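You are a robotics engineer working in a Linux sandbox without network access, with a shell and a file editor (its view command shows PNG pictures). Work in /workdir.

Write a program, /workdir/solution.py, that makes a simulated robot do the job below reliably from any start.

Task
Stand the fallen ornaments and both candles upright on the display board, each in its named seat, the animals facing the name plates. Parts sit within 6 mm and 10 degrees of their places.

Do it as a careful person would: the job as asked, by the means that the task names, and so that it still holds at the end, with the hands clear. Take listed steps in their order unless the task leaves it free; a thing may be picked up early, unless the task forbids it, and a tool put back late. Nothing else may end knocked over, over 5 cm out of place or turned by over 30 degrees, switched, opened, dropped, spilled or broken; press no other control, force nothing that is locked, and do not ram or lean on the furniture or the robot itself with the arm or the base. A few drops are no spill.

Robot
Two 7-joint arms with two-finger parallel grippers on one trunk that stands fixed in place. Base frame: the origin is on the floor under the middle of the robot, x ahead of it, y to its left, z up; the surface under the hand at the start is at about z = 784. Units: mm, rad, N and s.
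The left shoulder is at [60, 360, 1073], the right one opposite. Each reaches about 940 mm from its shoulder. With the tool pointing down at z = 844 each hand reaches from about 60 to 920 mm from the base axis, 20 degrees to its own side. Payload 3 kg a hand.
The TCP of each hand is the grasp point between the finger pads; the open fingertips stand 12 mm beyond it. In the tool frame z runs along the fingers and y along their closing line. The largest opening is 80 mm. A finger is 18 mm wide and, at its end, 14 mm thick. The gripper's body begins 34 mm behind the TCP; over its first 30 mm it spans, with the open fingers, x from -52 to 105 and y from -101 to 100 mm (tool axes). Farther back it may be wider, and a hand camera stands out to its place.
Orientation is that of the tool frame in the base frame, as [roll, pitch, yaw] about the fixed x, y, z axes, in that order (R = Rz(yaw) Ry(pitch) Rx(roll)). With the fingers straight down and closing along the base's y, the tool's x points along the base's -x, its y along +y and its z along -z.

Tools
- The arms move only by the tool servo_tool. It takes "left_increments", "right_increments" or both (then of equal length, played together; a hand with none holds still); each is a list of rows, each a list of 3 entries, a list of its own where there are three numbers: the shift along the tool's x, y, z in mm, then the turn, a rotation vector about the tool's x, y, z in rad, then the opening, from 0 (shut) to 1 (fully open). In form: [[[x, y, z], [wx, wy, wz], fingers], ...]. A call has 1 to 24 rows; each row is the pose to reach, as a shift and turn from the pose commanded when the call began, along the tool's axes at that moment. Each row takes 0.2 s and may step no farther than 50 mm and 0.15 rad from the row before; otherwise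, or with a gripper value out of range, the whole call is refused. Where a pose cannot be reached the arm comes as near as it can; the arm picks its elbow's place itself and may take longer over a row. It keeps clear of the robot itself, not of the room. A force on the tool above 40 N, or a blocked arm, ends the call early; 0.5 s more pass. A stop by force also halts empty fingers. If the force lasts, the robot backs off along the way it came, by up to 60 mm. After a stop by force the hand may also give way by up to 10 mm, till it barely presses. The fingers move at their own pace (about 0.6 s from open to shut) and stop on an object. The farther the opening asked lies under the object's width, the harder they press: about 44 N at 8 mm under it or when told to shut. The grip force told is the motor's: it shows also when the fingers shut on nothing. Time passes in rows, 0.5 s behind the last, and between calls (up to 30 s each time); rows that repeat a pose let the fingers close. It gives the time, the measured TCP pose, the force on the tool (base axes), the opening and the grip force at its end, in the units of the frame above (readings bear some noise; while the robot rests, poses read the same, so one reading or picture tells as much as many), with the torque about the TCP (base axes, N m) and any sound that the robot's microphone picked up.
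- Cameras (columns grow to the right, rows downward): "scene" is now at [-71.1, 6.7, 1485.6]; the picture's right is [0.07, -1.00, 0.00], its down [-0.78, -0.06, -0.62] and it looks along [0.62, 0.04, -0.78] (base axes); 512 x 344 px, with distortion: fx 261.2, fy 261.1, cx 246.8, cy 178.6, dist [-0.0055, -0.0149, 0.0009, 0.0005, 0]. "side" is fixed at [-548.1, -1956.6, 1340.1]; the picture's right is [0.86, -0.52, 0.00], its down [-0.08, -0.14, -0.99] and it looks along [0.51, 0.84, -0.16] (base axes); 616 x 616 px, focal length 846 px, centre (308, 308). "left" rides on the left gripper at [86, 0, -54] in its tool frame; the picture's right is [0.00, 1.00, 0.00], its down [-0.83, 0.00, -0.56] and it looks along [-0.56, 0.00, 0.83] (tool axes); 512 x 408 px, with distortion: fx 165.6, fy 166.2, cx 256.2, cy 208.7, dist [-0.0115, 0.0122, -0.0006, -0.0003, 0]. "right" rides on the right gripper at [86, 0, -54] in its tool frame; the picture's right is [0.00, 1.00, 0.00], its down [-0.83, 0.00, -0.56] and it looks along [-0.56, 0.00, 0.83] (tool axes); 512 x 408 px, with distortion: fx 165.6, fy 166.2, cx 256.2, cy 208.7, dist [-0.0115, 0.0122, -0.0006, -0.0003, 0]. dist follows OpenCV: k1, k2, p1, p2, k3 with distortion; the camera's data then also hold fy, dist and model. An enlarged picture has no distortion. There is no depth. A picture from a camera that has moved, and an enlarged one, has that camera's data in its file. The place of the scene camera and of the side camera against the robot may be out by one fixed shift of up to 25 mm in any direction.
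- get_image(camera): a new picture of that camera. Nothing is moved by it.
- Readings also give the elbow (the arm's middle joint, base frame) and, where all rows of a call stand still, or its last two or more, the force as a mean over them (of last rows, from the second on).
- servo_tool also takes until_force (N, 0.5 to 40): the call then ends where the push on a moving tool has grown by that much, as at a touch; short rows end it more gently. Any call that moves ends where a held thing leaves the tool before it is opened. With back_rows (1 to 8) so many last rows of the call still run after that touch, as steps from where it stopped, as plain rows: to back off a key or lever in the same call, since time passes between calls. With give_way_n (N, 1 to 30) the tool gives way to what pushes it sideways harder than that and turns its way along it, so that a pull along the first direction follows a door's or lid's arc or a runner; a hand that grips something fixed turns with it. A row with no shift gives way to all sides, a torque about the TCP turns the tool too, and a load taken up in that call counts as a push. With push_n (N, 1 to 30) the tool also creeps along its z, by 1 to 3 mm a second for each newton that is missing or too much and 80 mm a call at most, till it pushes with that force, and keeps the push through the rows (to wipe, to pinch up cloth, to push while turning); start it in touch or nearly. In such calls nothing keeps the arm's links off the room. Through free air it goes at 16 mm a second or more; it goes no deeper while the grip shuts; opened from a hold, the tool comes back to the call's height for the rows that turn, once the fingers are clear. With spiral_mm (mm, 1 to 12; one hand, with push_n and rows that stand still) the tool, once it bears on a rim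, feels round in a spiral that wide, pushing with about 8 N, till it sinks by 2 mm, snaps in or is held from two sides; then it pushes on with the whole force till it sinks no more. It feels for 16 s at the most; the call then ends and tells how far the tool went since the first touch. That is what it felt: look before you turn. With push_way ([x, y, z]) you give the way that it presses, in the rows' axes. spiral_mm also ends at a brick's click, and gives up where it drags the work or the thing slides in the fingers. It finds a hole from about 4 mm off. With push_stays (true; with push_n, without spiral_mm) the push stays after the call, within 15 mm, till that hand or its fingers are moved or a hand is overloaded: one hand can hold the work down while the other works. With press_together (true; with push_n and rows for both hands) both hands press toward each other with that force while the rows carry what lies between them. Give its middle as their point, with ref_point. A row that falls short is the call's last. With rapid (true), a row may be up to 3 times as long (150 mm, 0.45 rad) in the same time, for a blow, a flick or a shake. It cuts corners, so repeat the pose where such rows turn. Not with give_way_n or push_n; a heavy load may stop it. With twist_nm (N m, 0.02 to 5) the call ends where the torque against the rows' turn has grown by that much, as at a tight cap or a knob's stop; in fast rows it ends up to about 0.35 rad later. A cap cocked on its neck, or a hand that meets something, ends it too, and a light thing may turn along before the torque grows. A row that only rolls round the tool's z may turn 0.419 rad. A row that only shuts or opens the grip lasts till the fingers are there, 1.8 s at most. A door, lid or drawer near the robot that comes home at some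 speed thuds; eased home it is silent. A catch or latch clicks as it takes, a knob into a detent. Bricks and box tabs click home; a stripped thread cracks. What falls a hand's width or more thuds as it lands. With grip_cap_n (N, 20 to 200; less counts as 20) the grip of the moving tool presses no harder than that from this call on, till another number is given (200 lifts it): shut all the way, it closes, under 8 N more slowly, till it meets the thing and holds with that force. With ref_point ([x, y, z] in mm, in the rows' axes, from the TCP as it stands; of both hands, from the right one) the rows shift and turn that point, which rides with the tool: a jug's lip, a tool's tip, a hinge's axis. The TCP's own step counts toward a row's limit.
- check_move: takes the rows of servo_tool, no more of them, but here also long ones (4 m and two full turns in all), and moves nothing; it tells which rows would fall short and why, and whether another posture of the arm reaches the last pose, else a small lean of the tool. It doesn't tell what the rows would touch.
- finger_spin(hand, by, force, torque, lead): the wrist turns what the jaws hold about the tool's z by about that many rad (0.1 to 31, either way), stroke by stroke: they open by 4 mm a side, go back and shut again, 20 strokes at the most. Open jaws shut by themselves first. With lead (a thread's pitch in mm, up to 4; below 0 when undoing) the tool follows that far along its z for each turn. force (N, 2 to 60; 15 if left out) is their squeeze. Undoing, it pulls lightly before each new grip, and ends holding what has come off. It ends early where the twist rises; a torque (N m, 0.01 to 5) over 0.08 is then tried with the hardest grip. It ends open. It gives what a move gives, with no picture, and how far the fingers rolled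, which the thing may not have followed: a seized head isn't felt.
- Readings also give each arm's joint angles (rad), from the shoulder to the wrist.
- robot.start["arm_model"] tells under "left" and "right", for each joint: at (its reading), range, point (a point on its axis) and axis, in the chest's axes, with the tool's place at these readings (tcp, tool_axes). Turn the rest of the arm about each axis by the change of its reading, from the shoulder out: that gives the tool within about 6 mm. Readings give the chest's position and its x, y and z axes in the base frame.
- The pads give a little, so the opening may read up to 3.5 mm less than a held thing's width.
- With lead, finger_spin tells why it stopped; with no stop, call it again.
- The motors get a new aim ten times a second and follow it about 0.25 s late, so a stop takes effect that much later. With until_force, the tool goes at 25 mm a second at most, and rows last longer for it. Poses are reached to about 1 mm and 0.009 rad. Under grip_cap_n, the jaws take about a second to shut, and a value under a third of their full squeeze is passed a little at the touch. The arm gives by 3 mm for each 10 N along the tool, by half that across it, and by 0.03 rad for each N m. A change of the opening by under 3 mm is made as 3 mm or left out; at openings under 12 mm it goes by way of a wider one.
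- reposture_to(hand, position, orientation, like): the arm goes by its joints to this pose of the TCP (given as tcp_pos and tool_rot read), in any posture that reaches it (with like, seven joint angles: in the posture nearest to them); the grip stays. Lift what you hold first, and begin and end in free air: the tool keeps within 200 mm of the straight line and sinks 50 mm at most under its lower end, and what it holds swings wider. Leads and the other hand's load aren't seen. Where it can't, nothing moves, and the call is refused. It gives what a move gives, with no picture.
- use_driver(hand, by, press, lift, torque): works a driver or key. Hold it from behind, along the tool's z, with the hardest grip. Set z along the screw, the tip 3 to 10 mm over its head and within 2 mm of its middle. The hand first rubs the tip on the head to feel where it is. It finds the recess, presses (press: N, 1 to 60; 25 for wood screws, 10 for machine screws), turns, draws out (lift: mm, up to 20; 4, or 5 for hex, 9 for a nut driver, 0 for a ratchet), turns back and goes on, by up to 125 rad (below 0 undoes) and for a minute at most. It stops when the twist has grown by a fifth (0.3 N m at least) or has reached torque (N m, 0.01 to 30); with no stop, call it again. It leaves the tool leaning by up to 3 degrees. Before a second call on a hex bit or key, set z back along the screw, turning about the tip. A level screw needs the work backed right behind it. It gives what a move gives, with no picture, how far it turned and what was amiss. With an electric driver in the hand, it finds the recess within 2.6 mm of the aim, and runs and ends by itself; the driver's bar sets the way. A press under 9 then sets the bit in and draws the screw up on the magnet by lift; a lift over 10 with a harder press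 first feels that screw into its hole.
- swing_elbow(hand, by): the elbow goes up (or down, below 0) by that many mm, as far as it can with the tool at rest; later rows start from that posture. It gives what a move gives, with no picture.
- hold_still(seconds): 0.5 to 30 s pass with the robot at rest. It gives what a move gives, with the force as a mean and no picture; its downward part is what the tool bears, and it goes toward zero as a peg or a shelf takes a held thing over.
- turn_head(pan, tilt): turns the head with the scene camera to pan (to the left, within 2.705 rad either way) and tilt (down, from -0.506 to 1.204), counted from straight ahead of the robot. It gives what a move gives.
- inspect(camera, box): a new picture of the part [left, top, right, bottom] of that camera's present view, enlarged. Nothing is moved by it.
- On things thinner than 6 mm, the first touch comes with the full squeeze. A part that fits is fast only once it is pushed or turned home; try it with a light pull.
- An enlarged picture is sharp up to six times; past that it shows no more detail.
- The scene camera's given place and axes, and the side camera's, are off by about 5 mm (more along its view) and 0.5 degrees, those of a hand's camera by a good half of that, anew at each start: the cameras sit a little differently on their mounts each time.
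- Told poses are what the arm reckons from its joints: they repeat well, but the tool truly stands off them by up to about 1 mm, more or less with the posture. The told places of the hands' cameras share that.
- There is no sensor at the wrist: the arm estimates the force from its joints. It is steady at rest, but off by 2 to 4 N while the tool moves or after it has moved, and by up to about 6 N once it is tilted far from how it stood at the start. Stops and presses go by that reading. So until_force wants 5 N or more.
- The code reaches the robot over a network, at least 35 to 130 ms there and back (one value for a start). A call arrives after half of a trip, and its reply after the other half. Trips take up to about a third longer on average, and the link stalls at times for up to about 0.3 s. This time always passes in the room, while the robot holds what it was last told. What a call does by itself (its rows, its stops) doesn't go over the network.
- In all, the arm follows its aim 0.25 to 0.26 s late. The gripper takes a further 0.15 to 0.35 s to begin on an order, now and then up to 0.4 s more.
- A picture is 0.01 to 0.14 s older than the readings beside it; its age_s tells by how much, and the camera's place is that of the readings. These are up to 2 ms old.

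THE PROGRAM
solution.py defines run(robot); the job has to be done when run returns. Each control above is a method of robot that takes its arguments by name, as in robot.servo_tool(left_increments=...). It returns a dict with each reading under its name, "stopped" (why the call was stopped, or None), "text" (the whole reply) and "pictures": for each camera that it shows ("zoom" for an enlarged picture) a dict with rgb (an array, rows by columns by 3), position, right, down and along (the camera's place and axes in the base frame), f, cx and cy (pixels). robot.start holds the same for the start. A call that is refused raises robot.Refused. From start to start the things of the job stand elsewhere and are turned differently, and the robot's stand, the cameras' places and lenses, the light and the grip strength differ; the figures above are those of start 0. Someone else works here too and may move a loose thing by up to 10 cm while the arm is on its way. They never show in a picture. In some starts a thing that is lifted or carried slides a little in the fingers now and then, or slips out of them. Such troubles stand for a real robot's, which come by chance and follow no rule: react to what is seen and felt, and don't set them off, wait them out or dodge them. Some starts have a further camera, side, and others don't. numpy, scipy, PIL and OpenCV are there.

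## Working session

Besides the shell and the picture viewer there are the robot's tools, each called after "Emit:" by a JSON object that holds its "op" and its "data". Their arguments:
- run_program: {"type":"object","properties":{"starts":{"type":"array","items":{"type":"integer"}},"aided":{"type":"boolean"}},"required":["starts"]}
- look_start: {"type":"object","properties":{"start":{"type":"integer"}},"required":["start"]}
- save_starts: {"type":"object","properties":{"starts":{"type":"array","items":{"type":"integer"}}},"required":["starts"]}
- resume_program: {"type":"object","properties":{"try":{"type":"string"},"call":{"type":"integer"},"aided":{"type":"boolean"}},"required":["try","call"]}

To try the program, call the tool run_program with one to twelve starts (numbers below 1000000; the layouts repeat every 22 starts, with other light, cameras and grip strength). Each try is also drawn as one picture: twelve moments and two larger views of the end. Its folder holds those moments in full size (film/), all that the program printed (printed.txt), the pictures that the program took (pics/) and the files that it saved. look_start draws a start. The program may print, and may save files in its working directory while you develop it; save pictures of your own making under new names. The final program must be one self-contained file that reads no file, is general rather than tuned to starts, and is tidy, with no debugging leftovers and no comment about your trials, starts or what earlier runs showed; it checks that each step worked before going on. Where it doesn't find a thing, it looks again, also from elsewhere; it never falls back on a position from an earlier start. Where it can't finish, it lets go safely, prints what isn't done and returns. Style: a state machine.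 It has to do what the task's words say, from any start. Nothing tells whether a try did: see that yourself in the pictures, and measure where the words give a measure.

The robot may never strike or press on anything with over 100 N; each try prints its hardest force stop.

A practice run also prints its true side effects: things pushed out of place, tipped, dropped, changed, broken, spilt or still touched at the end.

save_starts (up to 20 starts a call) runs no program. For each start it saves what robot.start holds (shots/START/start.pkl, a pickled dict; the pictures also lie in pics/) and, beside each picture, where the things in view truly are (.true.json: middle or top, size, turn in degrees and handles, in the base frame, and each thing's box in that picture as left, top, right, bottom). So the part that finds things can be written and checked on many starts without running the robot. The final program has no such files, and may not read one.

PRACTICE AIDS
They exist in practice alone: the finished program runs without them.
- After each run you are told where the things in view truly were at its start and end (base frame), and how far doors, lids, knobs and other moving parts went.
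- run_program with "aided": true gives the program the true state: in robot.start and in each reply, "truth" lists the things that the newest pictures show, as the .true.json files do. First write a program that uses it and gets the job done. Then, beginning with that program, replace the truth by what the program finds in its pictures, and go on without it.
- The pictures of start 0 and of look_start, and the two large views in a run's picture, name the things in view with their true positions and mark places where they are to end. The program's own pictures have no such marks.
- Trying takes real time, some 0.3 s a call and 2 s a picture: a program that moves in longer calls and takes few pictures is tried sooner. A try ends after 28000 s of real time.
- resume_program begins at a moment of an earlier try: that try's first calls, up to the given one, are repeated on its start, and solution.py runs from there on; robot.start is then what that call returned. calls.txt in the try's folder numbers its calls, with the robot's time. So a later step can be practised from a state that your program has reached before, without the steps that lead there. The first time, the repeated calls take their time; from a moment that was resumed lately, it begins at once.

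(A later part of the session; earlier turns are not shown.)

```bash
cd /workdir && (time tools/run.sh dev/play.py 0 1 2 3 4 5 6 7 8 9 10 > /tmp/playA.txt 2>&1 &) ; time tools/run.sh dev/play.py 11 12 13 14 15 16 17 18 19 20 21 > /tmp/playB.txt 2>&1; sleep 30; cat /tmp/playA.txt /tmp/playB.txt | cut -c1-260
```

```text
start 0 freshener False
   pot r shift c1.4 at[-9. 0. 70.] dir[0.9 0. 0.5] lean120/36 w72 [-15. -50. 0.] on1.2 1.5s
   panda r pass c8.9 at[15. 14. 28.] dir[-0.2 1. 0.2] lean100/9 w53 -> at[-13. 0. 20.] dir[ 0.3 0. -0.9] gap8 pc1.3 c2.1 on0.6 11.9s
   rhino r pass c9.3 at[16. 12. 30.] dir[-0.2 0.9 0.3] lean110/9 w56 -> at[-14. 0. 22.] dir[ 0.3 0. -0.9] gap9 pc1.1 c2.0 on0.8 10.9s
   lion l pass c11.0 at[-17. 6. 22.] dir[ 0.2 1. -0.2] lean80/11 w50 -> at[19. 0. 23.] dir[-0.3 0. -0.9] gap5 pc2.3 c1.9 on1.0 8.4s
   spray l stand c4.8 at[ 0. 12. 73.] dir[ 0. 1. -0.] lean90/3 w36 on0.7 2.5s
   spray l seat c3.3 at[ 0. 8. 63.] dir[ 0. 0.6 -0.8] lean40/40 w36 on1.1 0.9s
   -- candle ('seat', 'stand', 'pass')
   candle r seat c1.3 at[ 0. 2. 28.] dir[ 0. 0.2 -1. ] lean10/9 w50 on0.5 4.0s
   -- candle ('seat', 'stand', 'pass')
   tiger r pass c11.7 at[ 4. -8. 37.] dir[-0.3 -0.9 0. ] lean90/26 w28 -> at[-18. -0. 24.] dir[ 0.2 0. -1. ] gap3 pc1.5 c4.5 on2.1 8.6s
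   -- candle ('seat', 'stand', 'pass')
   -- candle ('lay',)
   candle l shift(rough) c5.8 at[-2. 7. 36.] dir[-0.3 0.8 0.6] lean124/42 w69 [-15. -60. 0.] on1.2 0.9s
   candle l pass c8.4 at[ 0. 8. 36.] dir[0. 0.9 0.5] lean120/32 w50 -> at[ 0. 0. 34.] dir[ 0. 0. -1.] gap5 pc1.3 c2.0 on0.4 23.3s
   pot l pass c15.6 at[-9. 0. 40.] dir[0.9 0. 0.5] lean120/36 w63 -> at[ 7. -0. 62.] dir[-1. 0. -0.2] gap21 pc2.7 c6.3 on2.6 4.8s
undone []
start 1 freshener False
   panda r pass c9.3 at[-15. 10. 26.] dir[0.2 1. 0.2] lean100/11 w52 -> at[15. 0. 20.] dir[-0.3 0. -0.9] gap10 pc1.1 c2.1 on0.7 5.0s
   -- rhino ('seat', 'stand', 'pass')
   lion l pass c10.9 at[-17. 6. 22.] dir[ 0.2 1. -0.2] lean80/11 w50 -> at[19. 0. 23.] dir[-0.3 0. -0.9] gap5 pc2.3 c2.0 on1.1 4.6s
   -- rhino ('seat', 'stand', 'pass')
   spray l stand c4.7 at[ 0. 12. 73.] dir[ 0. 1. -0.] lean90/3 w36 on0.6 2.2s
   -- rhino ('seat', 'stand', 'pass')
   spray l seat c3.3 at[ 0. 8. 63.] dir[ 0. 0.6 -0.8] lean40/40 w36 on1.1 0.8s
   -- rhino ('seat', 'stand', 'pass')
   -- candle ('seat', 'stand', 'pass')
   candle l seat c1.3 at[ 0. 2. 28.] dir[ 0. 0.2 -1. ] lean10/9 w50 on0.5 3.9s
   -- rhino ('seat', 'stand', 'pass')
   candle l pass c11.8 at[ 0. 4. 35.] dir[0. 0.8 0.6] lean130/42 w50 -> at[ 0. 0. 34.] dir[ 0. 0. -1.] gap12 pc0.3 c1.9 on0.2 3.5s
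   -- rhino ('seat', 'stand', 'pass')
   -- tiger ('seat', 'stand', 'pass')
   pot r shift c1.6 at[-9. 0. 70.] dir[0.9 0. 0.5] lean120/36 w72 [-15. -30. 0.] on1.2 1.5s
   rhino r pass c10.2 at[16. 12. 30.] dir[-0.2 0.9 0.3] lean110/9 w56 -> at[-14. 0. 22.] dir[ 0.3 0. -0.9] gap9 pc1.1 c3.6 on1.8 5.0s
   tiger l pass c11.7 at[-0. -8. 37.] dir[-0.5 -0.9 0. ] lean90/36 w28 -> at[-16. -0. 24.] dir[ 0.3 0. -0.9] gap6 pc1.9 c2.1 on0.6 5.3s
   pot l pass c12.9 at[-7. 0. 46.] dir[1. 0. 0.2] lean100/16 w66 -> at[ 7. -0. 62.] dir[-1. 0. -0.2] gap17 pc2.7 c4.6 on2.7 4.1s
undone []
start 2 freshener False
   panda r pass c9.3 at[-15. 10. 26.] dir[0.2 1. 0.2] lean100/11 w52 -> at[15. 0. 20.] dir[-0.3 0. -0.9] gap10 pc1.1 c2.1 on0.7 4.9s
   -- rhino ('seat', 'stand', 'pass')
   lion l pass c10.8 at[-17. 6. 22.] dir[ 0.2 1. -0.2] lean80/11 w50 -> at[19. 0. 23.] dir[-0.3 0. -0.9] gap5 pc2.3 c2.0 on1.1 3.5s
   -- rhino ('seat', 'stand', 'pass')
   spray l stand c4.7 at[ 0. 12. 73.] dir[ 0. 1. -0.] lean90/3 w36 on0.6 1.7s
   -- rhino ('seat', 'stand', 'pass')
   spray l seat c3.3 at[ 0. 8. 63.] dir[ 0. 0.6 -0.8] lean40/40 w36 on1.1 1.0s
   -- rhino ('seat', 'stand', 'pass')
   candle l pass c11.6 at[ 0. 4. 35.] dir[0. 0.8 0.6] lean130/42 w50 -> at[ 0. 0. 34.] dir[ 0. 0. -1.] gap12 pc0.3 c1.5 on0.2 4.4s
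   -- rhino ('seat', 'stand', 'pass')
   candle l seat c1.3 at[ 0. 2. 28.] dir[ 0. 0.2 -1. ] lean10/8 w50 on0.6 3.3s
   -- rhino ('seat', 'stand', 'pass')
   -- tiger ('seat', 'stand', 'pass')
   pot r shift c1.6 at[-9. 0. 70.] dir[0.9 0. 0.5] lean120/36 w72 [-15. -40. 0.] on1.2 1.3s
   rhino r pass c10.2 at[16. 12. 30.] dir[-0.2 0.9 0.3] lean110/9 w56 -> at[-14. 0. 22.] dir[ 0.3 0. -0.9] gap9 pc1.1 c3.6 on1.8 4.8s
   tiger l pass c11.7 at[-0. -8. 37.] dir[-0.5 -0.9 0. ] lean90/36 w28 -> at[-16. -0. 24.] dir[ 0.3 0. -0.9] gap6 pc1.9 c2.1 on0.6 3.5s
   pot l pass c11.4 at[-8. 0. 58.] dir[0.9 0. 0.3] lean110/26 w69 -> at[ 7. -0. 62.] dir[-1. 0. -0.2] gap14 pc2.7 c4.6 on2.7 4.3s
undone []
start 3 freshener False
   pot l shift c1.4 at[-9. 0. 70.] dir[0.9 0. 0.5] lean120/36 w72 [-15. -50. 0.] on1.2 0.6s
   panda r pass c9.3 at[-15. 10. 26.] dir[0.2 1. 0.2] lean100/11 w52 -> at[15. 0. 20.] dir[-0.3 0. -0.9] gap10 pc1.1 c2.1 on0.7 4.5s
   rhino r pass c9.3 at[16. 12. 30.] dir[-0.2 0.9 0.3] lean110/9 w56 -> at[-14. 0. 22.] dir[ 0.3 0. -0.9] gap9 pc1.1 c1.9 on0.7 3.7s
   lion l pass c12.2 at[-17. 6. 22.] dir[ 0.2 1. -0.2] lean80/11 w50 -> at[ 8. 0. 27.] dir[-0.3 0. -0.9] gap5 pc3.3 c2.9 on1.0 8.9s
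   spray l stand c4.7 at[ 0. 12. 73.] dir[ 0. 1. -0.] lean90/3 w36 on0.7 1.3s
   spray l seat c3.3 at[ 0. 8. 63.] dir[ 0. 0.6 -0.8] lean40/40 w36 on1.1 0.7s
   candle l pass c12.5 at[ 0. 4. 35.] dir[0. 0.6 0.8] lean140/52 w50 -> at[ 0. 0. 28.] dir[ 0. 0. -1.] gap15 pc0.2 c1.9 on0.3 2.9s
   candle l seat c1.3 at[ 0. 2. 28.] dir[ 0. 0.2 -1. ] lean10/8 w50 on0.6 2.2s
   tiger r pass c12.0 at[-0. -8. 37.] dir[-0.5 -0.9 0. ] lean90/36 w28 -> at[-16. -0. 24.] dir[ 0.3 0. -0.9] gap6 pc1.9 c2.7 on1.6 4.0s
   pot l pass c9.9 at[-9. 0. 70.] dir[0.9 0. 0.5] lean120/36 w72 -> at[ 7. -0. 62.] dir[-1. 0. -0.2] gap11 pc2.7 c4.7 on2.7 3.5s
undone []
start 4 freshener False
   panda r pass c9.2 at[15. 14. 28.] dir[-0.2 1. 0.2] lean100/9 w53 -> at[-13. 0. 20.] dir[ 0.3 0. -0.9] gap8 pc1.3 c2.0 on0.5 4.8s
   -- rhino ('seat', 'stand', 'pass')
   lion l pass c12.2 at[-17. 6. 22.] dir[ 0.2 1. -0.2] lean80/11 w50 -> at[ 8. 0. 27.] dir[-0.3 0. -0.9] gap5 pc3.3 c2.9 on1.0 8.6s
   -- rhino ('seat', 'stand', 'pass')
   spray l stand c4.7 at[ 0. 12. 73.] dir[ 0. 1. -0.] lean90/3 w36 on0.6 1.9s
   -- rhino ('seat', 'stand', 'pass')
   spray l seat c3.3 at[ 0. 8. 63.] dir[ 0. 0.6 -0.8] lean40/40 w36 on1.1 1.1s
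   -- rhino ('seat', 'stand', 'pass')
   candle l pass c13.7 at[ 0. 12. 31.] dir[0. 1. 0.] lean90/2 w60 -> at[-0. -6. 40.] dir[-0. -0.6 -0.8] gap4 pc4.6 c3.4 on1.7 4.8s
   -- rhino ('seat', 'stand', 'pass')
   candle l seat c1.3 at[ 0. 2. 28.] dir[ 0. 0.2 -1. ] lean10/9 w50 on0.6 2.8s
   -- rhino ('seat', 'stand', 'pass')
   tiger l pass c13.2 at[-0. -8. 37.] dir[-0.5 -0.9 0. ] lean90/36 w28 -> at[-16. -0. 24.] dir[ 0.3 0. -0.9] gap6 pc1.9 c1.8 on0.6 3.4s
   -- rhino ('seat', 'stand', 'pass')
   pot r shift c4.7 at[-7. 0. 46.] dir[1. 0. 0.2] lean100/16 w66 [ -5. -60. 0.] on1.8 0.8s
   rhino r pass c10.1 at[16. 12. 30.] dir[-0.2 0.9 0.3] lean110/9 w56 -> at[-14. 0. 22.] dir[ 0.3 0. -0.9] gap9 pc1.1 c3.6 on1.8 4.2s
   pot l pass c9.9 at[-9. 0. 70.] dir[0.9 0. 0.5] lean120/36 w72 -> at[ 7. -0. 62.] dir[-1. 0. -0.2] gap11 pc2.7 c4.7 on2.7 3.8s
undone []
start 5 freshener False
   panda r pass c9.2 at[15. 14. 28.] dir[-0.2 1. 0.2] lean100/9 w53 -> at[-13. 0. 20.] dir[ 0.3 0. -0.9] gap8 pc1.3 c2.0 on0.5 5.3s
   -- rhino ('seat', 'stand', 'pass')
   lion l pass c12.2 at[-17. 6. 22.] dir[ 0.2 1. -0.2] lean80/11 w50 -> at[ 8. 0. 27.] dir[-0.3 0. -0.9] gap5 pc3.3 c2.9 on1.0 9.4s
   -- rhino ('seat', 'stand', 'pass')
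   spray l stand c4.7 at[ 0. 12. 73.] dir[ 0. 1. -0.] lean90/3 w36 on0.6 2.0s
   -- rhino ('seat', 'stand', 'pass')
   spray l seat c3.3 at[ 0. 8. 63.] dir[ 0. 0.6 -0.8] lean40/40 w36 on1.1 0.9s
   -- rhino ('seat', 'stand', 'pass')
   -- candle ('seat', 'stand', 'pass')
   candle l seat c1.3 at[ 0. 2. 28.] dir[ 0. 0.2 -1. ] lean10/9 w50 on0.5 4.0s
   -- rhino ('seat', 'stand', 'pass')
   -- candle ('seat', 'stand', 'pass')
   -- tiger ('seat', 'stand', 'pass')
   pot r shift c1.7 at[-9. 0. 70.] dir[0.9 0. 0.5] lean120/36 w72 [-15. -50. 0.] on1.3 1.5s
   rhino r pass c10.0 at[16. 12. 30.] dir[-0.2 0.9 0.3] lean110/9 w56 -> at[-14. 0. 22.] dir[ 0.3 0. -0.9] gap9 pc1.1 c3.2 on1.8 4.1s
   -- candle ('seat', 'stand', 'pass')
   tiger l pass c14.2 at[28. -5. 29.] dir[-0.5 -0.9 0. ] lean90/36 w58 -> at[-4. -0. 24.] dir[ 0.2 0. -1. ] gap9 pc0.7 c1.5 on0.2 4.7s
   -- candle ('seat', 'stand', 'pass')
   -- candle ('lay',)
   candle l shift(rough) c3.2 at[-2. 12. 35.] dir[-0.2 0.9 0.3] lean107/22 w68 [-15. -30. 0.] on0.7 1.1s
   candle l pass c8.1 at[ 0. 8. 36.] dir[0. 0.9 0.5] lean120/32 w50 -> at[ 0. 0. 34.] dir[ 0. 0. -1.] gap5 pc1.3 c1.8 on0.2 3.6s
   pot l pass c9.9 at[-9. 0. 70.] dir[0.9 0. 0.5] lean120/36 w72 -> at[ 7. -0. 62.] dir[-1. 0. -0.2] gap11 pc2.7 c4.7 on2.7 3.7s
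undone []
start 6 freshener False
   panda r pass c9.2 at[15. 14. 28.] dir[-0.2 1. 0.2] lean100/9 w53 -> at[-13. 0. 20.] dir[ 0.3 0. -0.9] gap8 pc1.3 c2.0 on0.5 3.9s
   -- rhino ('seat', 'stand', 'pass')
   lion l pass c12.2 at[-17. 6. 22.] dir[ 0.2 1. -0.2] lean80/11 w50 -> at[ 8. 0. 27.] dir[-0.3 0. -0.9] gap5 pc3.3 c2.9 on1.0 7.7s
   -- rhino ('seat', 'stand', 'pass')
   spray l stand c4.7 at[ 0. 12. 73.] dir[ 0. 1. -0.] lean90/3 w36 on0.6 1.7s
   -- rhino ('seat', 'stand', 'pass')
   spray l seat c3.3 at[ 0. 8. 63.] dir[ 0. 0.6 -0.8] lean40/40 w36 on1.1 0.8s
   -- rhino ('seat', 'stand', 'pass')
   candle l pass c13.5 at[ 0. 12. 31.] dir[0. 1. 0.] lean90/2 w60 -> at[-0. -6. 40.] dir[-0. -0.6 -0.8] gap4 pc4.6 c3.4 on1.7 3.9s
   -- rhino ('seat', 'stand', 'pass')
   candle l seat c1.3 at[ 0. 2. 28.] dir[ 0. 0.2 -1. ] lean10/9 w50 on0.6 3.2s
   -- rhino ('seat', 'stand', 'pass')
   -- tiger ('seat', 'stand', 'pass')
   pot r shift c1.6 at[-9. 0. 70.] dir[0.9 0. 0.5] lean120/36 w72 [-15. -40. 0.] on1.2 1.4s
   rhino r pass c10.1 at[16. 12. 30.] dir[-0.2 0.9 0.3] lean110/9 w56 -> at[-14. 0. 22.] dir[ 0.3 0. -0.9] gap9 pc1.1 c3.6 on1.8 4.1s
   tiger r pass c12.2 at[-0. -8. 37.] dir[-0.5 -0.9 0. ] lean90/36 w28 -> at[-16. -0. 24.] dir[ 0.3 0. -0.9] gap6 pc1.9 c2.7 on1.6 4.3s
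   pot l pass c11.4 at[-8. 0. 58.] dir[0.9 0. 0.3] lean110/26 w69 -> at[ 7. -0. 62.] dir[-1. 0. -0.2] gap14 pc2.7 c4.6 on2.7 3.4s
undone []
start 7 freshener False
   pot l shift c1.3 at[-9. 0. 70.] dir[0.9 0. 0.5] lean120/36 w72 [-15. -50. 0.] on1.2 0.6s
   panda r pass c9.3 at[-15. 10. 26.] dir[0.2 1. 0.2] lean100/11 w52 -> at[15. 0. 20.] dir[-0.3 0. -0.9] gap10 pc1.1 c2.1 on0.7 4.7s
   rhino r pass c9.3 at[16. 12. 30.] dir[-0.2 0.9 0.3] lean110/9 w56 -> at[-14. 0. 22.] dir[ 0.3 0. -0.9] gap9 pc1.1 c1.9 on0.7 4.6s
   lion l pass c11.9 at[-16. 6. 22.] dir[ 0.3 0.9 -0.2] lean81/20 w50 -> at[-3. 0. 29.] dir[-0.3 0. -0.9] gap6 pc2.9 c2.2 on1.0 9.3s
   spray l stand c4.7 at[ 0. 12. 73.] dir[ 0. 1. -0.] lean90/3 w36 on0.7 1.6s
   spray l seat c3.3 at[ 0. 8. 63.] dir[ 0. 0.6 -0.8] lean40/40 w36 on1.1 0.8s
   candle l pass c8.6 at[ 0. 8. 36.] dir[0. 0.9 0.5] lean120/32 w50 -> at[ 0. 0. 34.] dir[ 0. 0. -1.] gap5 pc1.3 c1.6 on0.2 3.7s
   candle l seat c1.3 at[ 0. 2. 28.] dir[ 0. 0.2 -1. ] lean10/9 w50 on0.6 2.0s
   tiger l pass c12.6 at[-0. -8. 37.] dir[-0.5 -0.9 0. ] lean90/36 w28 -> at[-16. -0. 24.] dir[ 0.3 0. -0.9] gap6 pc1.9 c2.1 on0.6 3.4s
   pot l pass c9.9 at[-9. 0. 70.] dir[0.9 0. 0.5] lean120/36 w72 -> at[ 7. -0. 62.] dir[-1. 0. -0.2] gap11 pc2.7 c4.7 on2.7 3.1s
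undone []
start 8 freshener False
   pot l shift c1.4 at[-9. 0. 70.] dir[0.9 0. 0.5] lean120/36 w72 [-15. -50. 0.] on1.2 0.5s
   panda r pass c9.3 at[-15. 10. 26.] dir[0.2 1. 0.2] lean100/11 w52 -> at[15. 0. 20.] dir[-0.3 0. -0.9] gap10 pc1.1 c2.1 on0.7 4.1s
   rhino r pass c9.3 at[16. 12. 30.] dir[-0.2 0.9 0.3] lean110/9 w56 -> at[-14. 0. 22.] dir[ 0.3 0. -0.9] gap9 pc1.1 c1.9 on0.7 4.1s
   lion l pass c11.9 at[-16. 6. 22.] dir[ 0.3 0.9 -0.2] lean81/20 w50 -> at[-3. 0. 29.] dir[-0.3 0. -0.9] gap6 pc2.9 c2.2 on1.0 8.0s
   spray l stand c4.7 at[ 0. 12. 73.] dir[ 0. 1. -0.] lean90/3 w36 on0.7 1.4s
   spray l seat c3.3 at[ 0. 8. 63.] dir[ 0. 0.6 -0.8] lean40/40 w36 on1.1 0.7s
   candle l pass c8.0 at[ 0. 8. 36.] dir[0. 0.9 0.5] lean120/32 w50 -> at[ 0. 0. 34.] dir[ 0. 0. -1.] gap5 pc1.3 c1.6 on0.2 5.7s
   candle l seat c1.3 at[ 0. 2. 28.] dir[ 0. 0.2 -1. ] lean10/9 w50 on0.6 2.8s
   tiger l pass c14.3 at[28. -5. 29.] dir[-0.5 -0.9 0. ] lean90/36 w58 -> at[-4. -0. 24.] dir[ 0.2 0. -1. ] gap9 pc0.7 c1.5 on0.2 3.4s
   pot l pass c9.9 at[-9. 0. 70.] dir[0.9 0. 0.5] lean120/36 w72 -> at[ 7. -0. 62.] dir[-1. 0. -0.2] gap11 pc2.7 c4.7 on2.7 3.8s
undone []
start 9 freshener False
   pot l shift c1.4 at[-9. 0. 70.] dir[0.9 0. 0.5] lean120/36 w72 [-15. -50. 0.] on1.3 0.6s
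   panda r pass c9.1 at[15. 14. 28.] dir[-0.2 1. 0.2] lean100/9 w53 -> at[-13. 0. 20.] dir[ 0.3 0. -0.9] gap8 pc1.3 c2.0 on0.5 4.5s
   rhino r pass c9.3 at[16. 12. 30.] dir[-0.2 0.9 0.3] lean110/9 w56 -> at[-14. 0. 22.] dir[ 0.3 0. -0.9] gap9 pc1.1 c1.9 on0.7 4.5s
   lion l pass c12.2 at[-17. 6. 22.] dir[ 0.2 1. -0.2] lean80/11 w50 -> at[ 8. 0. 27.] dir[-0.3 0. -0.9] gap5 pc3.3 c2.9 on1.0 9.0s
   spray l stand c4.7 at[ 0. 12. 73.] dir[ 0. 1. -0.] lean90/3 w36 on0.7 1.4s
   spray l seat c3.3 at[ 0. 8. 63.] dir[ 0. 0.6 -0.8] lean40/40 w36 on1.1 0.8s
   candle l pass c12.2 at[ 0. 12. 31.] dir[0. 1. 0.] lean90/2 w60 -> at[-0. -6. 40.] dir[-0. -0.6 -0.8] gap4 pc4.6 c3.4 on1.7 4.0s
   candle l seat c1.3 at[ 0. 2. 28.] dir[ 0. 0.2 -1. ] lean10/9 w50 on0.6 2.2s
   tiger l pass c12.6 at[-0. -8. 37.] dir[-0.5 -0.9 0. ] lean90/36 w28 -> at[-16. -0. 24.] dir[ 0.3 0. -0.9] gap6 pc1.9 c2.1 on0.6 4.8s
   pot l pass c9.9 at[-9. 0. 70.] dir[0.9 0. 0.5] lean120/36 w72 -> at[ 7. -0. 62.] dir[-1. 0. -0.2] gap11 pc2.7 c4.7 on2.7 3.4s
undone []
start 10 freshener False
   panda r pass c9.3 at[-15. 10. 26.] dir[0.2 1. 0.2] lean100/11 w52 -> at[15. 0. 20.] dir[-0.3 0. -0.9] gap10 pc1.1 c2.1 on0.7 4.1s
   -- rhino ('seat', 'stand', 'pass')
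   lion l pass c10.8 at[-17. 6. 22.] dir[ 0.2 1. -0.2] lean80/11 w50 -> at[19. 0. 23.] dir[-0.3 0. -0.9] gap5 pc2.3 c2.0 on1.1 2.9s
   -- rhino ('seat', 'stand', 'pass')
   spray l stand c4.7 at[ 0. 12. 73.] dir[ 0. 1. -0.] lean90/3 w36 on0.6 1.6s
   -- rhino ('seat', 'stand', 'pass')
   spray l seat c3.3 at[ 0. 8. 63.] dir[ 0. 0.6 -0.8] lean40/40 w36 on1.1 0.8s
   -- rhino ('seat', 'stand', 'pass')
   candle l pass c9.2 at[ 0. 8. 36.] dir[0. 0.9 0.5] lean120/32 w50 -> at[ 0. 0. 34.] dir[ 0. 0. -1.] gap5 pc1.3 c1.6 on0.2 3.8s
   -- rhino ('seat', 'stand', 'pass')
   candle l seat c1.3 at[ 0. 2. 28.] dir[ 0. 0.2 -1. ] lean10/9 w50 on0.6 2.8s
   -- rhino ('seat', 'stand', 'pass')
   -- tiger ('seat', 'stand', 'pass')
   pot r shift c1.6 at[-9. 0. 70.] dir[0.9 0. 0.5] lean120/36 w72 [-15. -40. 0.] on1.2 1.9s
   rhino r pass c10.2 at[16. 12. 30.] dir[-0.2 0.9 0.3] lean110/9 w56 -> at[-14. 0. 22.] dir[ 0.3 0. -0.9] gap9 pc1.1 c3.6 on1.8 2.8s
   tiger r pass c12.6 at[-0. -8. 37.] dir[-0.5 -0.9 0. ] lean90/36 w28 -> at[-16. -0. 24.] dir[ 0.3 0. -0.9] gap6 pc1.9 c2.7 on1.6 4.2s
   pot l pass c11.4 at[-8. 0. 58.] dir[0.9 0. 0.3] lean110/26 w69 -> at[ 7. -0. 62.] dir[-1. 0. -0.2] gap14 pc2.7 c4.6 on2.7 3.4s
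undone []
start 11 freshener False
   pot l shift c1.4 at[-9. 0. 70.] dir[0.9 0. 0.5] lean120/36 w72 [-15. -50. 0.] on1.2 1.8s
   panda r pass c9.2 at[15. 14. 28.] dir[-0.2 1. 0.2] lean100/9 w53 -> at[-13. 0. 20.] dir[ 0.3 0. -0.9] gap8 pc1.3 c2.0 on0.5 12.0s
   rhino r pass c9.3 at[16. 12. 30.] dir[-0.2 0.9 0.3] lean110/9 w56 -> at[-14. 0. 22.] dir[ 0.3 0. -0.9] gap9 pc1.1 c1.9 on0.7 10.3s
   lion l pass c12.2 at[-17. 6. 22.] dir[ 0.2 1. -0.2] lean80/11 w50 -> at[ 8. 0. 27.] dir[-0.3 0. -0.9] gap5 pc3.3 c2.9 on1.0 16.4s
   spray l stand c4.7 at[ 0. 12. 73.] dir[ 0. 1. -0.] lean90/3 w36 on0.7 2.3s
   spray l seat c3.3 at[ 0. 8. 63.] dir[ 0. 0.6 -0.8] lean40/40 w36 on1.1 0.9s
   candle l pass c8.3 at[ 0. 8. 36.] dir[0. 0.9 0.5] lean120/32 w50 -> at[ 0. 0. 34.] dir[ 0. 0. -1.] gap5 pc1.3 c1.8 on0.2 25.4s
   candle l seat c1.6 at[ 0. 2. 28.] dir[ 0. 0.2 -1. ] lean10/8 w50 on0.6 2.2s
   tiger r pass c12.2 at[-0. -8. 37.] dir[-0.5 -0.9 0. ] lean90/36 w28 -> at[-16. -0. 24.] dir[ 0.3 0. -0.9] gap6 pc1.9 c2.7 on1.6 10.4s
   pot l pass c9.9 at[-9. 0. 70.] dir[0.9 0. 0.5] lean120/36 w72 -> at[ 7. -0. 62.] dir[-1. 0. -0.2] gap11 pc2.7 c4.7 on2.7 4.9s
undone []
start 12 freshener True
   pot r shift c1.3 at[-9. 0. 70.] dir[0.9 0. 0.5] lean120/36 w72 [-15. -40. 0.] on1.2 0.6s
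   panda r pass c8.9 at[15. 14. 28.] dir[-0.2 1. 0.2] lean100/9 w53 -> at[-13. 0. 20.] dir[ 0.3 0. -0.9] gap8 pc1.3 c2.1 on0.6 4.6s
   rhino r pass c9.3 at[16. 12. 30.] dir[-0.2 0.9 0.3] lean110/9 w56 -> at[-14. 0. 22.] dir[ 0.3 0. -0.9] gap9 pc1.1 c2.1 on0.8 3.8s
   lion l pass c11.9 at[-16. 6. 22.] dir[ 0.3 0.9 -0.2] lean81/20 w50 -> at[-3. 0. 29.] dir[-0.3 0. -0.9] gap6 pc2.9 c2.1 on0.9 13.5s
   spray l stand c4.8 at[ 0. 12. 73.] dir[ 0. 1. -0.] lean90/3 w36 on0.8 2.5s
   spray l seat c3.3 at[ 0. 8. 63.] dir[ 0. 0.6 -0.8] lean40/40 w36 on1.1 0.7s
   candle r pass c14.5 at[ 0. 5. 33.] dir[0. 0.9 0.3] lean110/22 w50 -> at[ 4. 2. 35.] dir[ 0.3 0.2 -0.9] gap3 pc2.7 c2.1 on1.0 4.9s
   candle r seat c1.1 at[ 0. 0. 28.] dir[ 0. 0. -1.] lean0/2 w50 on0.2 2.8s
   -- tiger ('seat', 'stand', 'pass')
   pot r shift c2.1 at[-9. 0. 70.] dir[0.9 0. 0.5] lean120/36 w72 [ -5. -30. 0.] on2.4 2.0s
   -- tiger ('seat', 'stand', 'pass')
   -- pot ('shift',)
   tiger r lay c18.3 at[ 5. -9. 37.] dir[-0.2 -1. 0. ] lean90/16 w28 on1.6 4.4s
   tiger l pass c8.5 at[ 31. -12. 29.] dir[-0. -1. 0.] lean90/2 w58 -> at[-18. -0. 24.] dir[ 0.2 0. -1. ] gap9 pc1.0 c2.2 on0.2 6.1s
   -- pot ('seat', 'stand', 'pass')
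   pot r lay c15.3 at[-9. 0. 70.] dir[0.9 0. 0.5] lean120/36 w72 on0.6 3.4s
   pot l pass c10.5 at[-9. 0. 70.] dir[0.9 0. 0.5] lean120/36 w72 -> at[ 7. -0. 62.] dir[-1. 0. -0.2] gap11 pc2.7 c7.3 on2.6 4.2s
undone []
start 13 freshener True
   panda r pass c8.9 at[15. 14. 28.] dir[-0.2 1. 0.2] lean100/9 w53 -> at[-13. 0. 20.] dir[ 0.3 0. -0.9] gap8 pc1.3 c2.1 on0.6 4.3s
   rhino r pass c9.3 at[16. 12. 30.] dir[-0.2 0.9 0.3] lean110/9 w56 -> at[-14. 0. 22.] dir[ 0.3 0. -0.9] gap9 pc1.1 c2.1 on0.8 3.8s
   lion l pass c11.3 at[-16. 6. 22.] dir[ 0.3 0.9 -0.2] lean81/20 w50 -> at[19. 0. 23.] dir[-0.3 0. -0.9] gap8 pc1.4 c1.9 on0.9 4.5s
   spray l stand c4.8 at[ 0. 12. 73.] dir[ 0. 1. -0.] lean90/3 w36 on0.8 2.4s
   spray l seat c3.3 at[ 0. 8. 63.] dir[ 0. 0.6 -0.8] lean40/40 w36 on1.1 0.6s
   candle l pass c8.3 at[ 0. 8. 36.] dir[0. 0.9 0.5] lean120/32 w50 -> at[ 0. 0. 34.] dir[ 0. 0. -1.] gap5 pc1.3 c1.8 on0.2 4.0s
   candle r seat c1.6 at[ 0. 2. 28.] dir[ 0. 0.2 -1. ] lean10/9 w50 on0.7 3.0s
   -- tiger ('seat', 'stand', 'pass')
   pot r shift c1.3 at[-9. 0. 70.] dir[0.9 0. 0.5] lean120/36 w72 [-15. -30. 0.] on1.1 1.7s
   -- tiger ('seat', 'stand', 'pass')
   pot r shift c1.7 at[-9. 0. 70.] dir[0.9 0. 0.5] lean120/36 w72 [ -5. -30. 0.] on1.7 1.4s
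   -- tiger ('seat', 'stand', 'pass')
   -- pot ('shift',)
   tiger r lay c18.0 at[ 5. -9. 37.] dir[-0.2 -1. 0. ] lean90/16 w28 on1.6 4.3s
   tiger l pass c8.5 at[ 31. -12. 29.] dir[-0. -1. 0.] lean90/2 w58 -> at[-18. -0. 24.] dir[ 0.2 0. -1. ] gap9 pc1.0 c2.2 on0.2 4.0s
   -- pot ('seat', 'stand', 'pass')
   pot r lay c15.3 at[-9. 0. 70.] dir[0.9 0. 0.5] lean120/36 w72 on0.6 3.4s
   pot l pass c10.5 at[-9. 0. 70.] dir[0.9 0. 0.5] lean120/36 w72 -> at[ 7. -0. 62.] dir[-1. 0. -0.2] gap11 pc2.7 c7.3 on2.6 4.0s
undone []
start 14 freshener False
   pot l shift c1.3 at[-9. 0. 70.] dir[0.9 0. 0.5] lean120/36 w72 [-15. -50. 0.] on1.1 0.8s
   panda r pass c9.3 at[-15. 10. 26.] dir[0.2 1. 0.2] lean100/11 w52 -> at[15. 0. 20.] dir[-0.3 0. -0.9] gap10 pc1.1 c2.1 on0.7 5.3s
   rhino r pass c9.3 at[16. 12. 30.] dir[-0.2 0.9 0.3] lean110/9 w56 -> at[-14. 0. 22.] dir[ 0.3 0. -0.9] gap9 pc1.1 c1.9 on0.7 5.0s
   lion l pass c12.2 at[-17. 6. 22.] dir[ 0.2 1. -0.2] lean80/11 w50 -> at[ 8. 0. 27.] dir[-0.3 0. -0.9] gap5 pc3.3 c2.9 on1.0 8.8s
   spray l stand c4.7 at[ 0. 12. 73.] dir[ 0. 1. -0.] lean90/3 w36 on0.7 1.7s
   spray l seat c3.3 at[ 0. 8. 63.] dir[ 0. 0.6 -0.8] lean40/40 w36 on1.1 0.8s
   candle l pass c8.2 at[ 0. 8. 36.] dir[0. 0.9 0.5] lean120/32 w50 -> at[ 0. 0. 34.] dir[ 0. 0. -1.] gap5 pc1.3 c1.6 on0.2 3.7s
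   candle l seat c1.3 at[ 0. 2. 28.] dir[ 0. 0.2 -1. ] lean10/9 w50 on0.6 2.3s
   tiger l pass c14.0 at[29. -5. 29.] dir[-0.3 -0.9 0. ] lean90/26 w58 -> at[-4. -0. 24.] dir[ 0.2 0. -1. ] gap13 pc0.7 c1.7 on0.2 3.5s
   pot l pass c9.9 at[-9. 0. 70.] dir[0.9 0. 0.5] lean120/36 w72 -> at[ 7. -0. 62.] dir[-1. 0. -0.2] gap11 pc2.7 c4.7 on2.7 3.9s
undone []
start 15 freshener False
   panda r pass c9.1 at[15. 14. 28.] dir[-0.2 1. 0.2] lean100/9 w53 -> at[-13. 0. 20.] dir[ 0.3 0. -0.9] gap8 pc1.3 c2.0 on0.5 5.0s
   -- rhino ('seat', 'stand', 'pass')
   lion l pass c12.2 at[-17. 6. 22.] dir[ 0.2 1. -0.2] lean80/11 w50 -> at[ 8. 0. 27.] dir[-0.3 0. -0.9] gap5 pc3.3 c2.9 on1.0 9.4s
   -- rhino ('seat', 'stand', 'pass')
   spray l stand c4.7 at[ 0. 12. 73.] dir[ 0. 1. -0.] lean90/3 w36 on0.6 1.9s
   -- rhino ('seat', 'stand', 'pass')
   spray l seat c3.3 at[ 0. 8. 63.] dir[ 0. 0.6 -0.8] lean40/40 w36 on1.1 0.9s
   -- rhino ('seat', 'stand', 'pass')
   candle l pass c12.4 at[ 0. 12. 31.] dir[0. 1. 0.] lean90/2 w60 -> at[-0. -6. 40.] dir[-0. -0.6 -0.8] gap4 pc4.6 c3.1 on1.7 4.8s
   -- rhino ('seat', 'stand', 'pass')
   candle l seat c1.0 at[ 0. 0. 28.] dir[ 0. 0. -1.] lean0/2 w50 on0.2 3.2s
   -- rhino ('seat', 'stand', 'pass')
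   tiger l pass c11.0 at[ 4. -8. 37.] dir[-0.3 -0.9 0. ] lean90/26 w28 -> at[-16. -0. 24.] dir[ 0.3 0. -0.9] gap7 pc1.6 c2.0 on0.6 3.7s
   -- rhino ('seat', 'stand', 'pass')
   pot r shift c4.7 at[-7. 0. 46.] dir[1. 0. 0.2] lean100/16 w66 [ -5. -60. 0.] on1.8 0.8s
   rhino r pass c10.1 at[16. 12. 30.] dir[-0.2 0.9 0.3] lean110/9 w56 -> at[-14. 0. 22.] dir[ 0.3 0. -0.9] gap9 pc1.1 c3.6 on1.8 6.0s
   pot l pass c9.9 at[-9. 0. 70.] dir[0.9 0. 0.5] lean120/36 w72 -> at[ 7. -0. 62.] dir[-1. 0. -0.2] gap11 pc2.7 c4.7 on2.7 3.3s
undone []
start 16 freshener False
   pot l shift c1.4 at[-9. 0. 70.] dir[0.9 0. 0.5] lean120/36 w72 [-15. -50. 0.] on1.3 0.7s
   panda r pass c9.1 at[15. 14. 28.] dir[-0.2 1. 0.2] lean100/9 w53 -> at[-13. 0. 20.] dir[ 0.3 0. -0.9] gap8 pc1.3 c2.0 on0.5 4.5s
   rhino r pass c9.3 at[16. 12. 30.] dir[-0.2 0.9 0.3] lean110/9 w56 -> at[-14. 0. 22.] dir[ 0.3 0. -0.9] gap9 pc1.1 c1.9 on0.7 4.0s
   lion l pass c12.2 at[-17. 6. 22.] dir[ 0.2 1. -0.2] lean80/11 w50 -> at[ 8. 0. 27.] dir[-0.3 0. -0.9] gap5 pc3.3 c2.9 on1.0 8.5s
   spray l stand c4.7 at[ 0. 12. 73.] dir[ 0. 1. -0.] lean90/3 w36 on0.7 1.6s
   spray l seat c3.3 at[ 0. 8. 63.] dir[ 0. 0.6 -0.8] lean40/40 w36 on1.1 0.7s
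   candle l pass c13.3 at[ 0. 12. 31.] dir[0. 1. 0.] lean90/2 w60 -> at[-0. -6. 40.] dir[-0. -0.6 -0.8] gap4 pc4.6 c3.1 on1.7 3.7s
   candle l seat c1.3 at[ 0. 2. 28.] dir[ 0. 0.2 -1. ] lean10/9 w50 on0.6 2.1s
   tiger r pass c11.3 at[ 1. -8. 37.] dir[-0.3 -0.9 0. ] lean90/26 w28 -> at[-16. -0. 24.] dir[ 0.3 0. -0.9] gap6 pc1.8 c2.7 on1.6 4.9s
   pot l pass c9.9 at[-9. 0. 70.] dir[0.9 0. 0.5] lean120/36 w72 -> at[ 7. -0. 62.] dir[-1. 0. -0.2] gap11 pc2.7 c4.7 on2.7 3.5s
undone []
start 17 freshener False
   pot l shift c1.3 at[-9. 0. 70.] dir[0.9 0. 0.5] lean120/36 w72 [-15. -50. 0.] on1.2 0.6s
   panda r pass c9.3 at[-15. 10. 26.] dir[0.2 1. 0.2] lean100/11 w52 -> at[15. 0. 20.] dir[-0.3 0. -0.9] gap10 pc1.1 c2.1 on0.7 4.2s
   rhino r pass c9.3 at[16. 12. 30.] dir[-0.2 0.9 0.3] lean110/9 w56 -> at[-14. 0. 22.] dir[ 0.3 0. -0.9] gap9 pc1.1 c1.9 on0.7 3.9s
   lion l pass c12.2 at[-17. 6. 22.] dir[ 0.2 1. -0.2] lean80/11 w50 -> at[ 8. 0. 27.] dir[-0.3 0. -0.9] gap5 pc3.3 c2.9 on1.0 7.7s
   spray l stand c4.7 at[ 0. 12. 73.] dir[ 0. 1. -0.] lean90/3 w36 on0.7 1.7s
   spray l seat c3.3 at[ 0. 8. 63.] dir[ 0. 0.6 -0.8] lean40/40 w36 on1.1 1.0s
   -- candle ('seat', 'stand', 'pass')
   candle l seat c1.3 at[ 0. 2. 28.] dir[ 0. 0.2 -1. ] lean10/9 w50 on0.5 3.5s
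   candle l pass c8.2 at[ 0. 8. 36.] dir[0. 0.9 0.5] lean120/32 w50 -> at[ 0. 0. 34.] dir[ 0. 0. -1.] gap5 pc1.3 c1.6 on0.2 3.0s
   tiger l pass c13.3 at[-0. -8. 37.] dir[-0.5 -0.9 0. ] lean90/36 w28 -> at[-16. -0. 24.] dir[ 0.3 0. -0.9] gap6 pc1.9 c2.1 on0.6 2.9s
   pot l pass c9.9 at[-9. 0. 70.] dir[0.9 0. 0.5] lean120/36 w72 -> at[ 7. -0. 62.] dir[-1. 0. -0.2] gap11 pc2.7 c4.7 on2.7 3.6s
undone []
start 18 freshener False
   pot l shift c1.4 at[-9. 0. 70.] dir[0.9 0. 0.5] lean120/36 w72 [-15. -40. 0.] on1.2 0.5s
   panda r pass c9.0 at[15. 14. 28.] dir[-0.2 1. 0.2] lean100/9 w53 -> at[-13. 0. 20.] dir[ 0.3 0. -0.9] gap8 pc1.3 c2.1 on0.5 3.9s
   rhino r pass c9.3 at[16. 12. 30.] dir[-0.2 0.9 0.3] lean110/9 w56 -> at[-14. 0. 22.] dir[ 0.3 0. -0.9] gap9 pc1.1 c2.0 on0.7 3.7s
   lion l pass c12.2 at[-17. 6. 22.] dir[ 0.2 1. -0.2] lean80/11 w50 -> at[ 8. 0. 27.] dir[-0.3 0. -0.9] gap5 pc3.3 c2.9 on1.1 7.3s
   spray l stand c4.8 at[ 0. 12. 73.] dir[ 0. 1. -0.] lean90/3 w36 on0.7 1.4s
   spray l seat c3.3 at[ 0. 8. 63.] dir[ 0. 0.6 -0.8] lean40/40 w36 on1.1 0.7s
   -- candle ('seat', 'stand', 'pass')
   candle l seat c1.3 at[ 0. 2. 28.] dir[ 0. 0.2 -1. ] lean10/9 w50 on0.6 3.1s
   -- candle ('seat', 'stand', 'pass')
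   tiger r pass c12.2 at[-0. -8. 37.] dir[-0.5 -0.9 0. ] lean90/36 w28 -> at[-16. -0. 24.] dir[ 0.3 0. -0.9] gap6 pc1.9 c3.2 on1.8 3.3s
   -- candle ('seat', 'stand', 'pass')
   -- candle ('lay',)
   candle l shift(rough) c5.6 at[-2. 7. 36.] dir[-0.3 0.8 0.6] lean124/42 w69 [-15. -40. 0.] on1.3 0.9s
   candle l pass c11.9 at[ 0. 4. 35.] dir[0. 0.6 0.8] lean140/52 w50 -> at[ 0. 0. 28.] dir[ 0. 0. -1.] gap15 pc0.2 c2.0 on0.2 3.5s
   pot l pass c11.5 at[-8. 0. 58.] dir[0.9 0. 0.3] lean110/26 w69 -> at[ 7. -0. 62.] dir[-1. 0. -0.2] gap14 pc2.7 c4.6 on2.7 3.8s
undone []
start 19 freshener False
   panda r pass c9.3 at[-15. 10. 26.] dir[0.2 1. 0.2] lean100/11 w52 -> at[15. 0. 20.] dir[-0.3 0. -0.9] gap10 pc1.1 c2.1 on0.7 4.4s
   -- rhino ('seat', 'stand', 'pass')
   lion l pass c12.2 at[-17. 6. 22.] dir[ 0.2 1. -0.2] lean80/11 w50 -> at[ 8. 0. 27.] dir[-0.3 0. -0.9] gap5 pc3.3 c2.9 on1.0 7.7s
   -- rhino ('seat', 'stand', 'pass')
   spray l stand c4.7 at[ 0. 12. 73.] dir[ 0. 1. -0.] lean90/3 w36 on0.6 1.6s
   -- rhino ('seat', 'stand', 'pass')
   spray l seat c3.2 at[ 0. 8. 63.] dir[ 0. 0.6 -0.8] lean40/40 w36 on1.2 0.9s
   -- rhino ('seat', 'stand', 'pass')
   candle l pass c11.6 at[ 0. 12. 31.] dir[0. 1. 0.] lean90/2 w60 -> at[-0. -6. 40.] dir[-0. -0.6 -0.8] gap4 pc4.6 c3.2 on1.8 5.1s
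   -- rhino ('seat', 'stand', 'pass')
   candle l seat c0.7 at[ 0. 0. 28.] dir[ 0. 0. -1.] lean0/2 w50 on0.2 3.2s
   -- rhino ('seat', 'stand', 'pass')
   -- tiger ('seat', 'stand', 'pass')
   pot l shift c1.4 at[-9. 0. 70.] dir[0.9 0. 0.5] lean120/36 w72 [-15. -50. 0.] on1.1 1.3s
   rhino r pass c10.2 at[16. 12. 30.] dir[-0.2 0.9 0.3] lean110/9 w56 -> at[-14. 0. 22.] dir[ 0.3 0. -0.9] gap9 pc1.1 c3.6 on1.7 4.1s
   tiger l pass c10.5 at[ 1. -8. 37.] dir[-0.3 -0.9 0. ] lean90/26 w28 -> at[-16. -0. 24.] dir[ 0.3 0. -0.9] gap6 pc1.8 c1.9 on0.6 3.2s
   pot l pass c9.9 at[-9. 0. 70.] dir[0.9 0. 0.5] lean120/36 w72 -> at[ 7. -0. 62.] dir[-1. 0. -0.2] gap11 pc2.7 c4.8 on2.7 3.1s
undone []
start 20 freshener False
   pot r shift c1.3 at[-9. 0. 70.] dir[0.9 0. 0.5] lean120/36 w72 [-15. -40. 0.] on1.2 0.5s
   panda r pass c8.9 at[15. 14. 28.] dir[-0.2 1. 0.2] lean100/9 w53 -> at[-13. 0. 20.] dir[ 0.3 0. -0.9] gap8 pc1.3 c2.1 on0.6 4.1s
   rhino r pass c9.3 at[16. 12. 30.] dir[-0.2 0.9 0.3] lean110/9 w56 -> at[-14. 0. 22.] dir[ 0.3 0. -0.9] gap9 pc1.1 c2.1 on0.8 3.6s
   lion l pass c11.9 at[-16. 6. 22.] dir[ 0.3 0.9 -0.2] lean81/20 w50 -> at[-3. 0. 29.] dir[-0.3 0. -0.9] gap6 pc2.9 c2.1 on0.9 11.5s
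   spray l stand c4.8 at[ 0. 12. 73.] dir[ 0. 1. -0.] lean90/3 w36 on0.8 1.8s
   spray l seat c3.3 at[ 0. 8. 63.] dir[ 0. 0.6 -0.8] lean40/40 w36 on1.1 0.5s
   candle l pass c8.3 at[ 0. 8. 36.] dir[0. 0.9 0.5] lean120/32 w50 -> at[ 0. 0. 34.] dir[ 0. 0. -1.] gap5 pc1.3 c1.8 on0.2 3.5s
   candle r seat c1.2 at[ 0. 0. 28.] dir[ 0. 0. -1.] lean0/2 w50 on0.4 1.9s
   -- tiger ('seat', 'stand', 'pass')
   pot r shift c2.1 at[-9. 0. 70.] dir[0.9 0. 0.5] lean120/36 w72 [ -5. -30. 0.] on2.4 1.1s
   -- tiger ('seat', 'stand', 'pass')
   -- pot ('shift',)
   tiger r lay c17.8 at[ 5. -9. 37.] dir[-0.2 -1. 0. ] lean90/16 w28 on1.6 3.3s
   tiger l pass c8.5 at[ 31. -12. 29.] dir[-0. -1. 0.] lean90/2 w58 -> at[-18. -0. 24.] dir[ 0.2 0. -1. ] gap9 pc1.0 c2.2 on0.2 2.9s
   -- pot ('seat', 'stand', 'pass')
   pot r lay c15.3 at[-9. 0. 70.] dir[0.9 0. 0.5] lean120/36 w72 on0.6 2.6s
   pot l pass c10.5 at[-9. 0. 70.] dir[0.9 0. 0.5] lean120/36 w72 -> at[ 7. -0. 62.] dir[-1. 0. -0.2] gap11 pc2.7 c7.3 on2.6 3.1s
undone []
start 21 freshener False
   panda r pass c9.2 at[15. 14. 28.] dir[-0.2 1. 0.2] lean100/9 w53 -> at[-13. 0. 20.] dir[ 0.3 0. -0.9] gap8 pc1.3 c2.0 on0.5 4.1s
   -- rhino ('seat', 'stand', 'pass')
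   lion l pass c12.2 at[-17. 6. 22.] dir[ 0.2 1. -0.2] lean80/11 w50 -> at[ 8. 0. 27.] dir[-0.3 0. -0.9] gap5 pc3.3 c2.9 on1.0 7.5s
   -- rhino ('seat', 'stand', 'pass')
   spray l stand c4.7 at[ 0. 12. 73.] dir[ 0. 1. -0.] lean90/3 w36 on0.6 1.7s
   -- rhino ('seat', 'stand', 'pass')
   spray l seat c3.3 at[ 0. 8. 63.] dir[ 0. 0.6 -0.8] lean40/40 w36 on1.1 0.9s
   -- rhino ('seat', 'stand', 'pass')
   candle l pass c8.2 at[ 0. 8. 36.] dir[0. 0.9 0.5] lean120/32 w50 -> at[ 0. 0. 34.] dir[ 0. 0. -1.] gap5 pc1.3 c1.6 on0.2 4.1s
   -- rhino ('seat', 'stand', 'pass')
   candle l seat c0.9 at[ 0. 0. 28.] dir[ 0. 0. -1.] lean0/2 w50 on0.2 2.8s
   -- rhino ('seat', 'stand', 'pass')
   tiger l pass c16.3 at[ 4. -5. 38.] dir[-0.5 -0.9 0. ] lean90/36 w32 -> at[-16. -0. 24.] dir[ 0.3 0. -0.9] gap7 pc1.7 c1.8 on0.6 3.2s
   -- rhino ('seat', 'stand', 'pass')
   pot r shift c4.7 at[-7. 0. 46.] dir[1. 0. 0.2] lean100/16 w66 [ -5. -60. 0.] on1.8 0.7s
   rhino r pass c10.1 at[16. 12. 30.] dir[-0.2 0.9 0.3] lean110/9 w56 -> at[-14. 0. 22.] dir[ 0.3 0. -0.9] gap9 pc1.1 c3.6 on1.8 4.3s
   pot l pass c9.9 at[-9. 0. 70.] dir[0.9 0. 0.5] lean120/36 w72 -> at[ 7. -0. 62.] dir[-1. 0. -0.2] gap11 pc2.7 c4.7 on2.7 3.3s
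undone []
real	7m3.392s
user	6m21.885s
sys	0m18.907s

real	7m44.653s
user	7m0.463s
sys	0m21.463s
```

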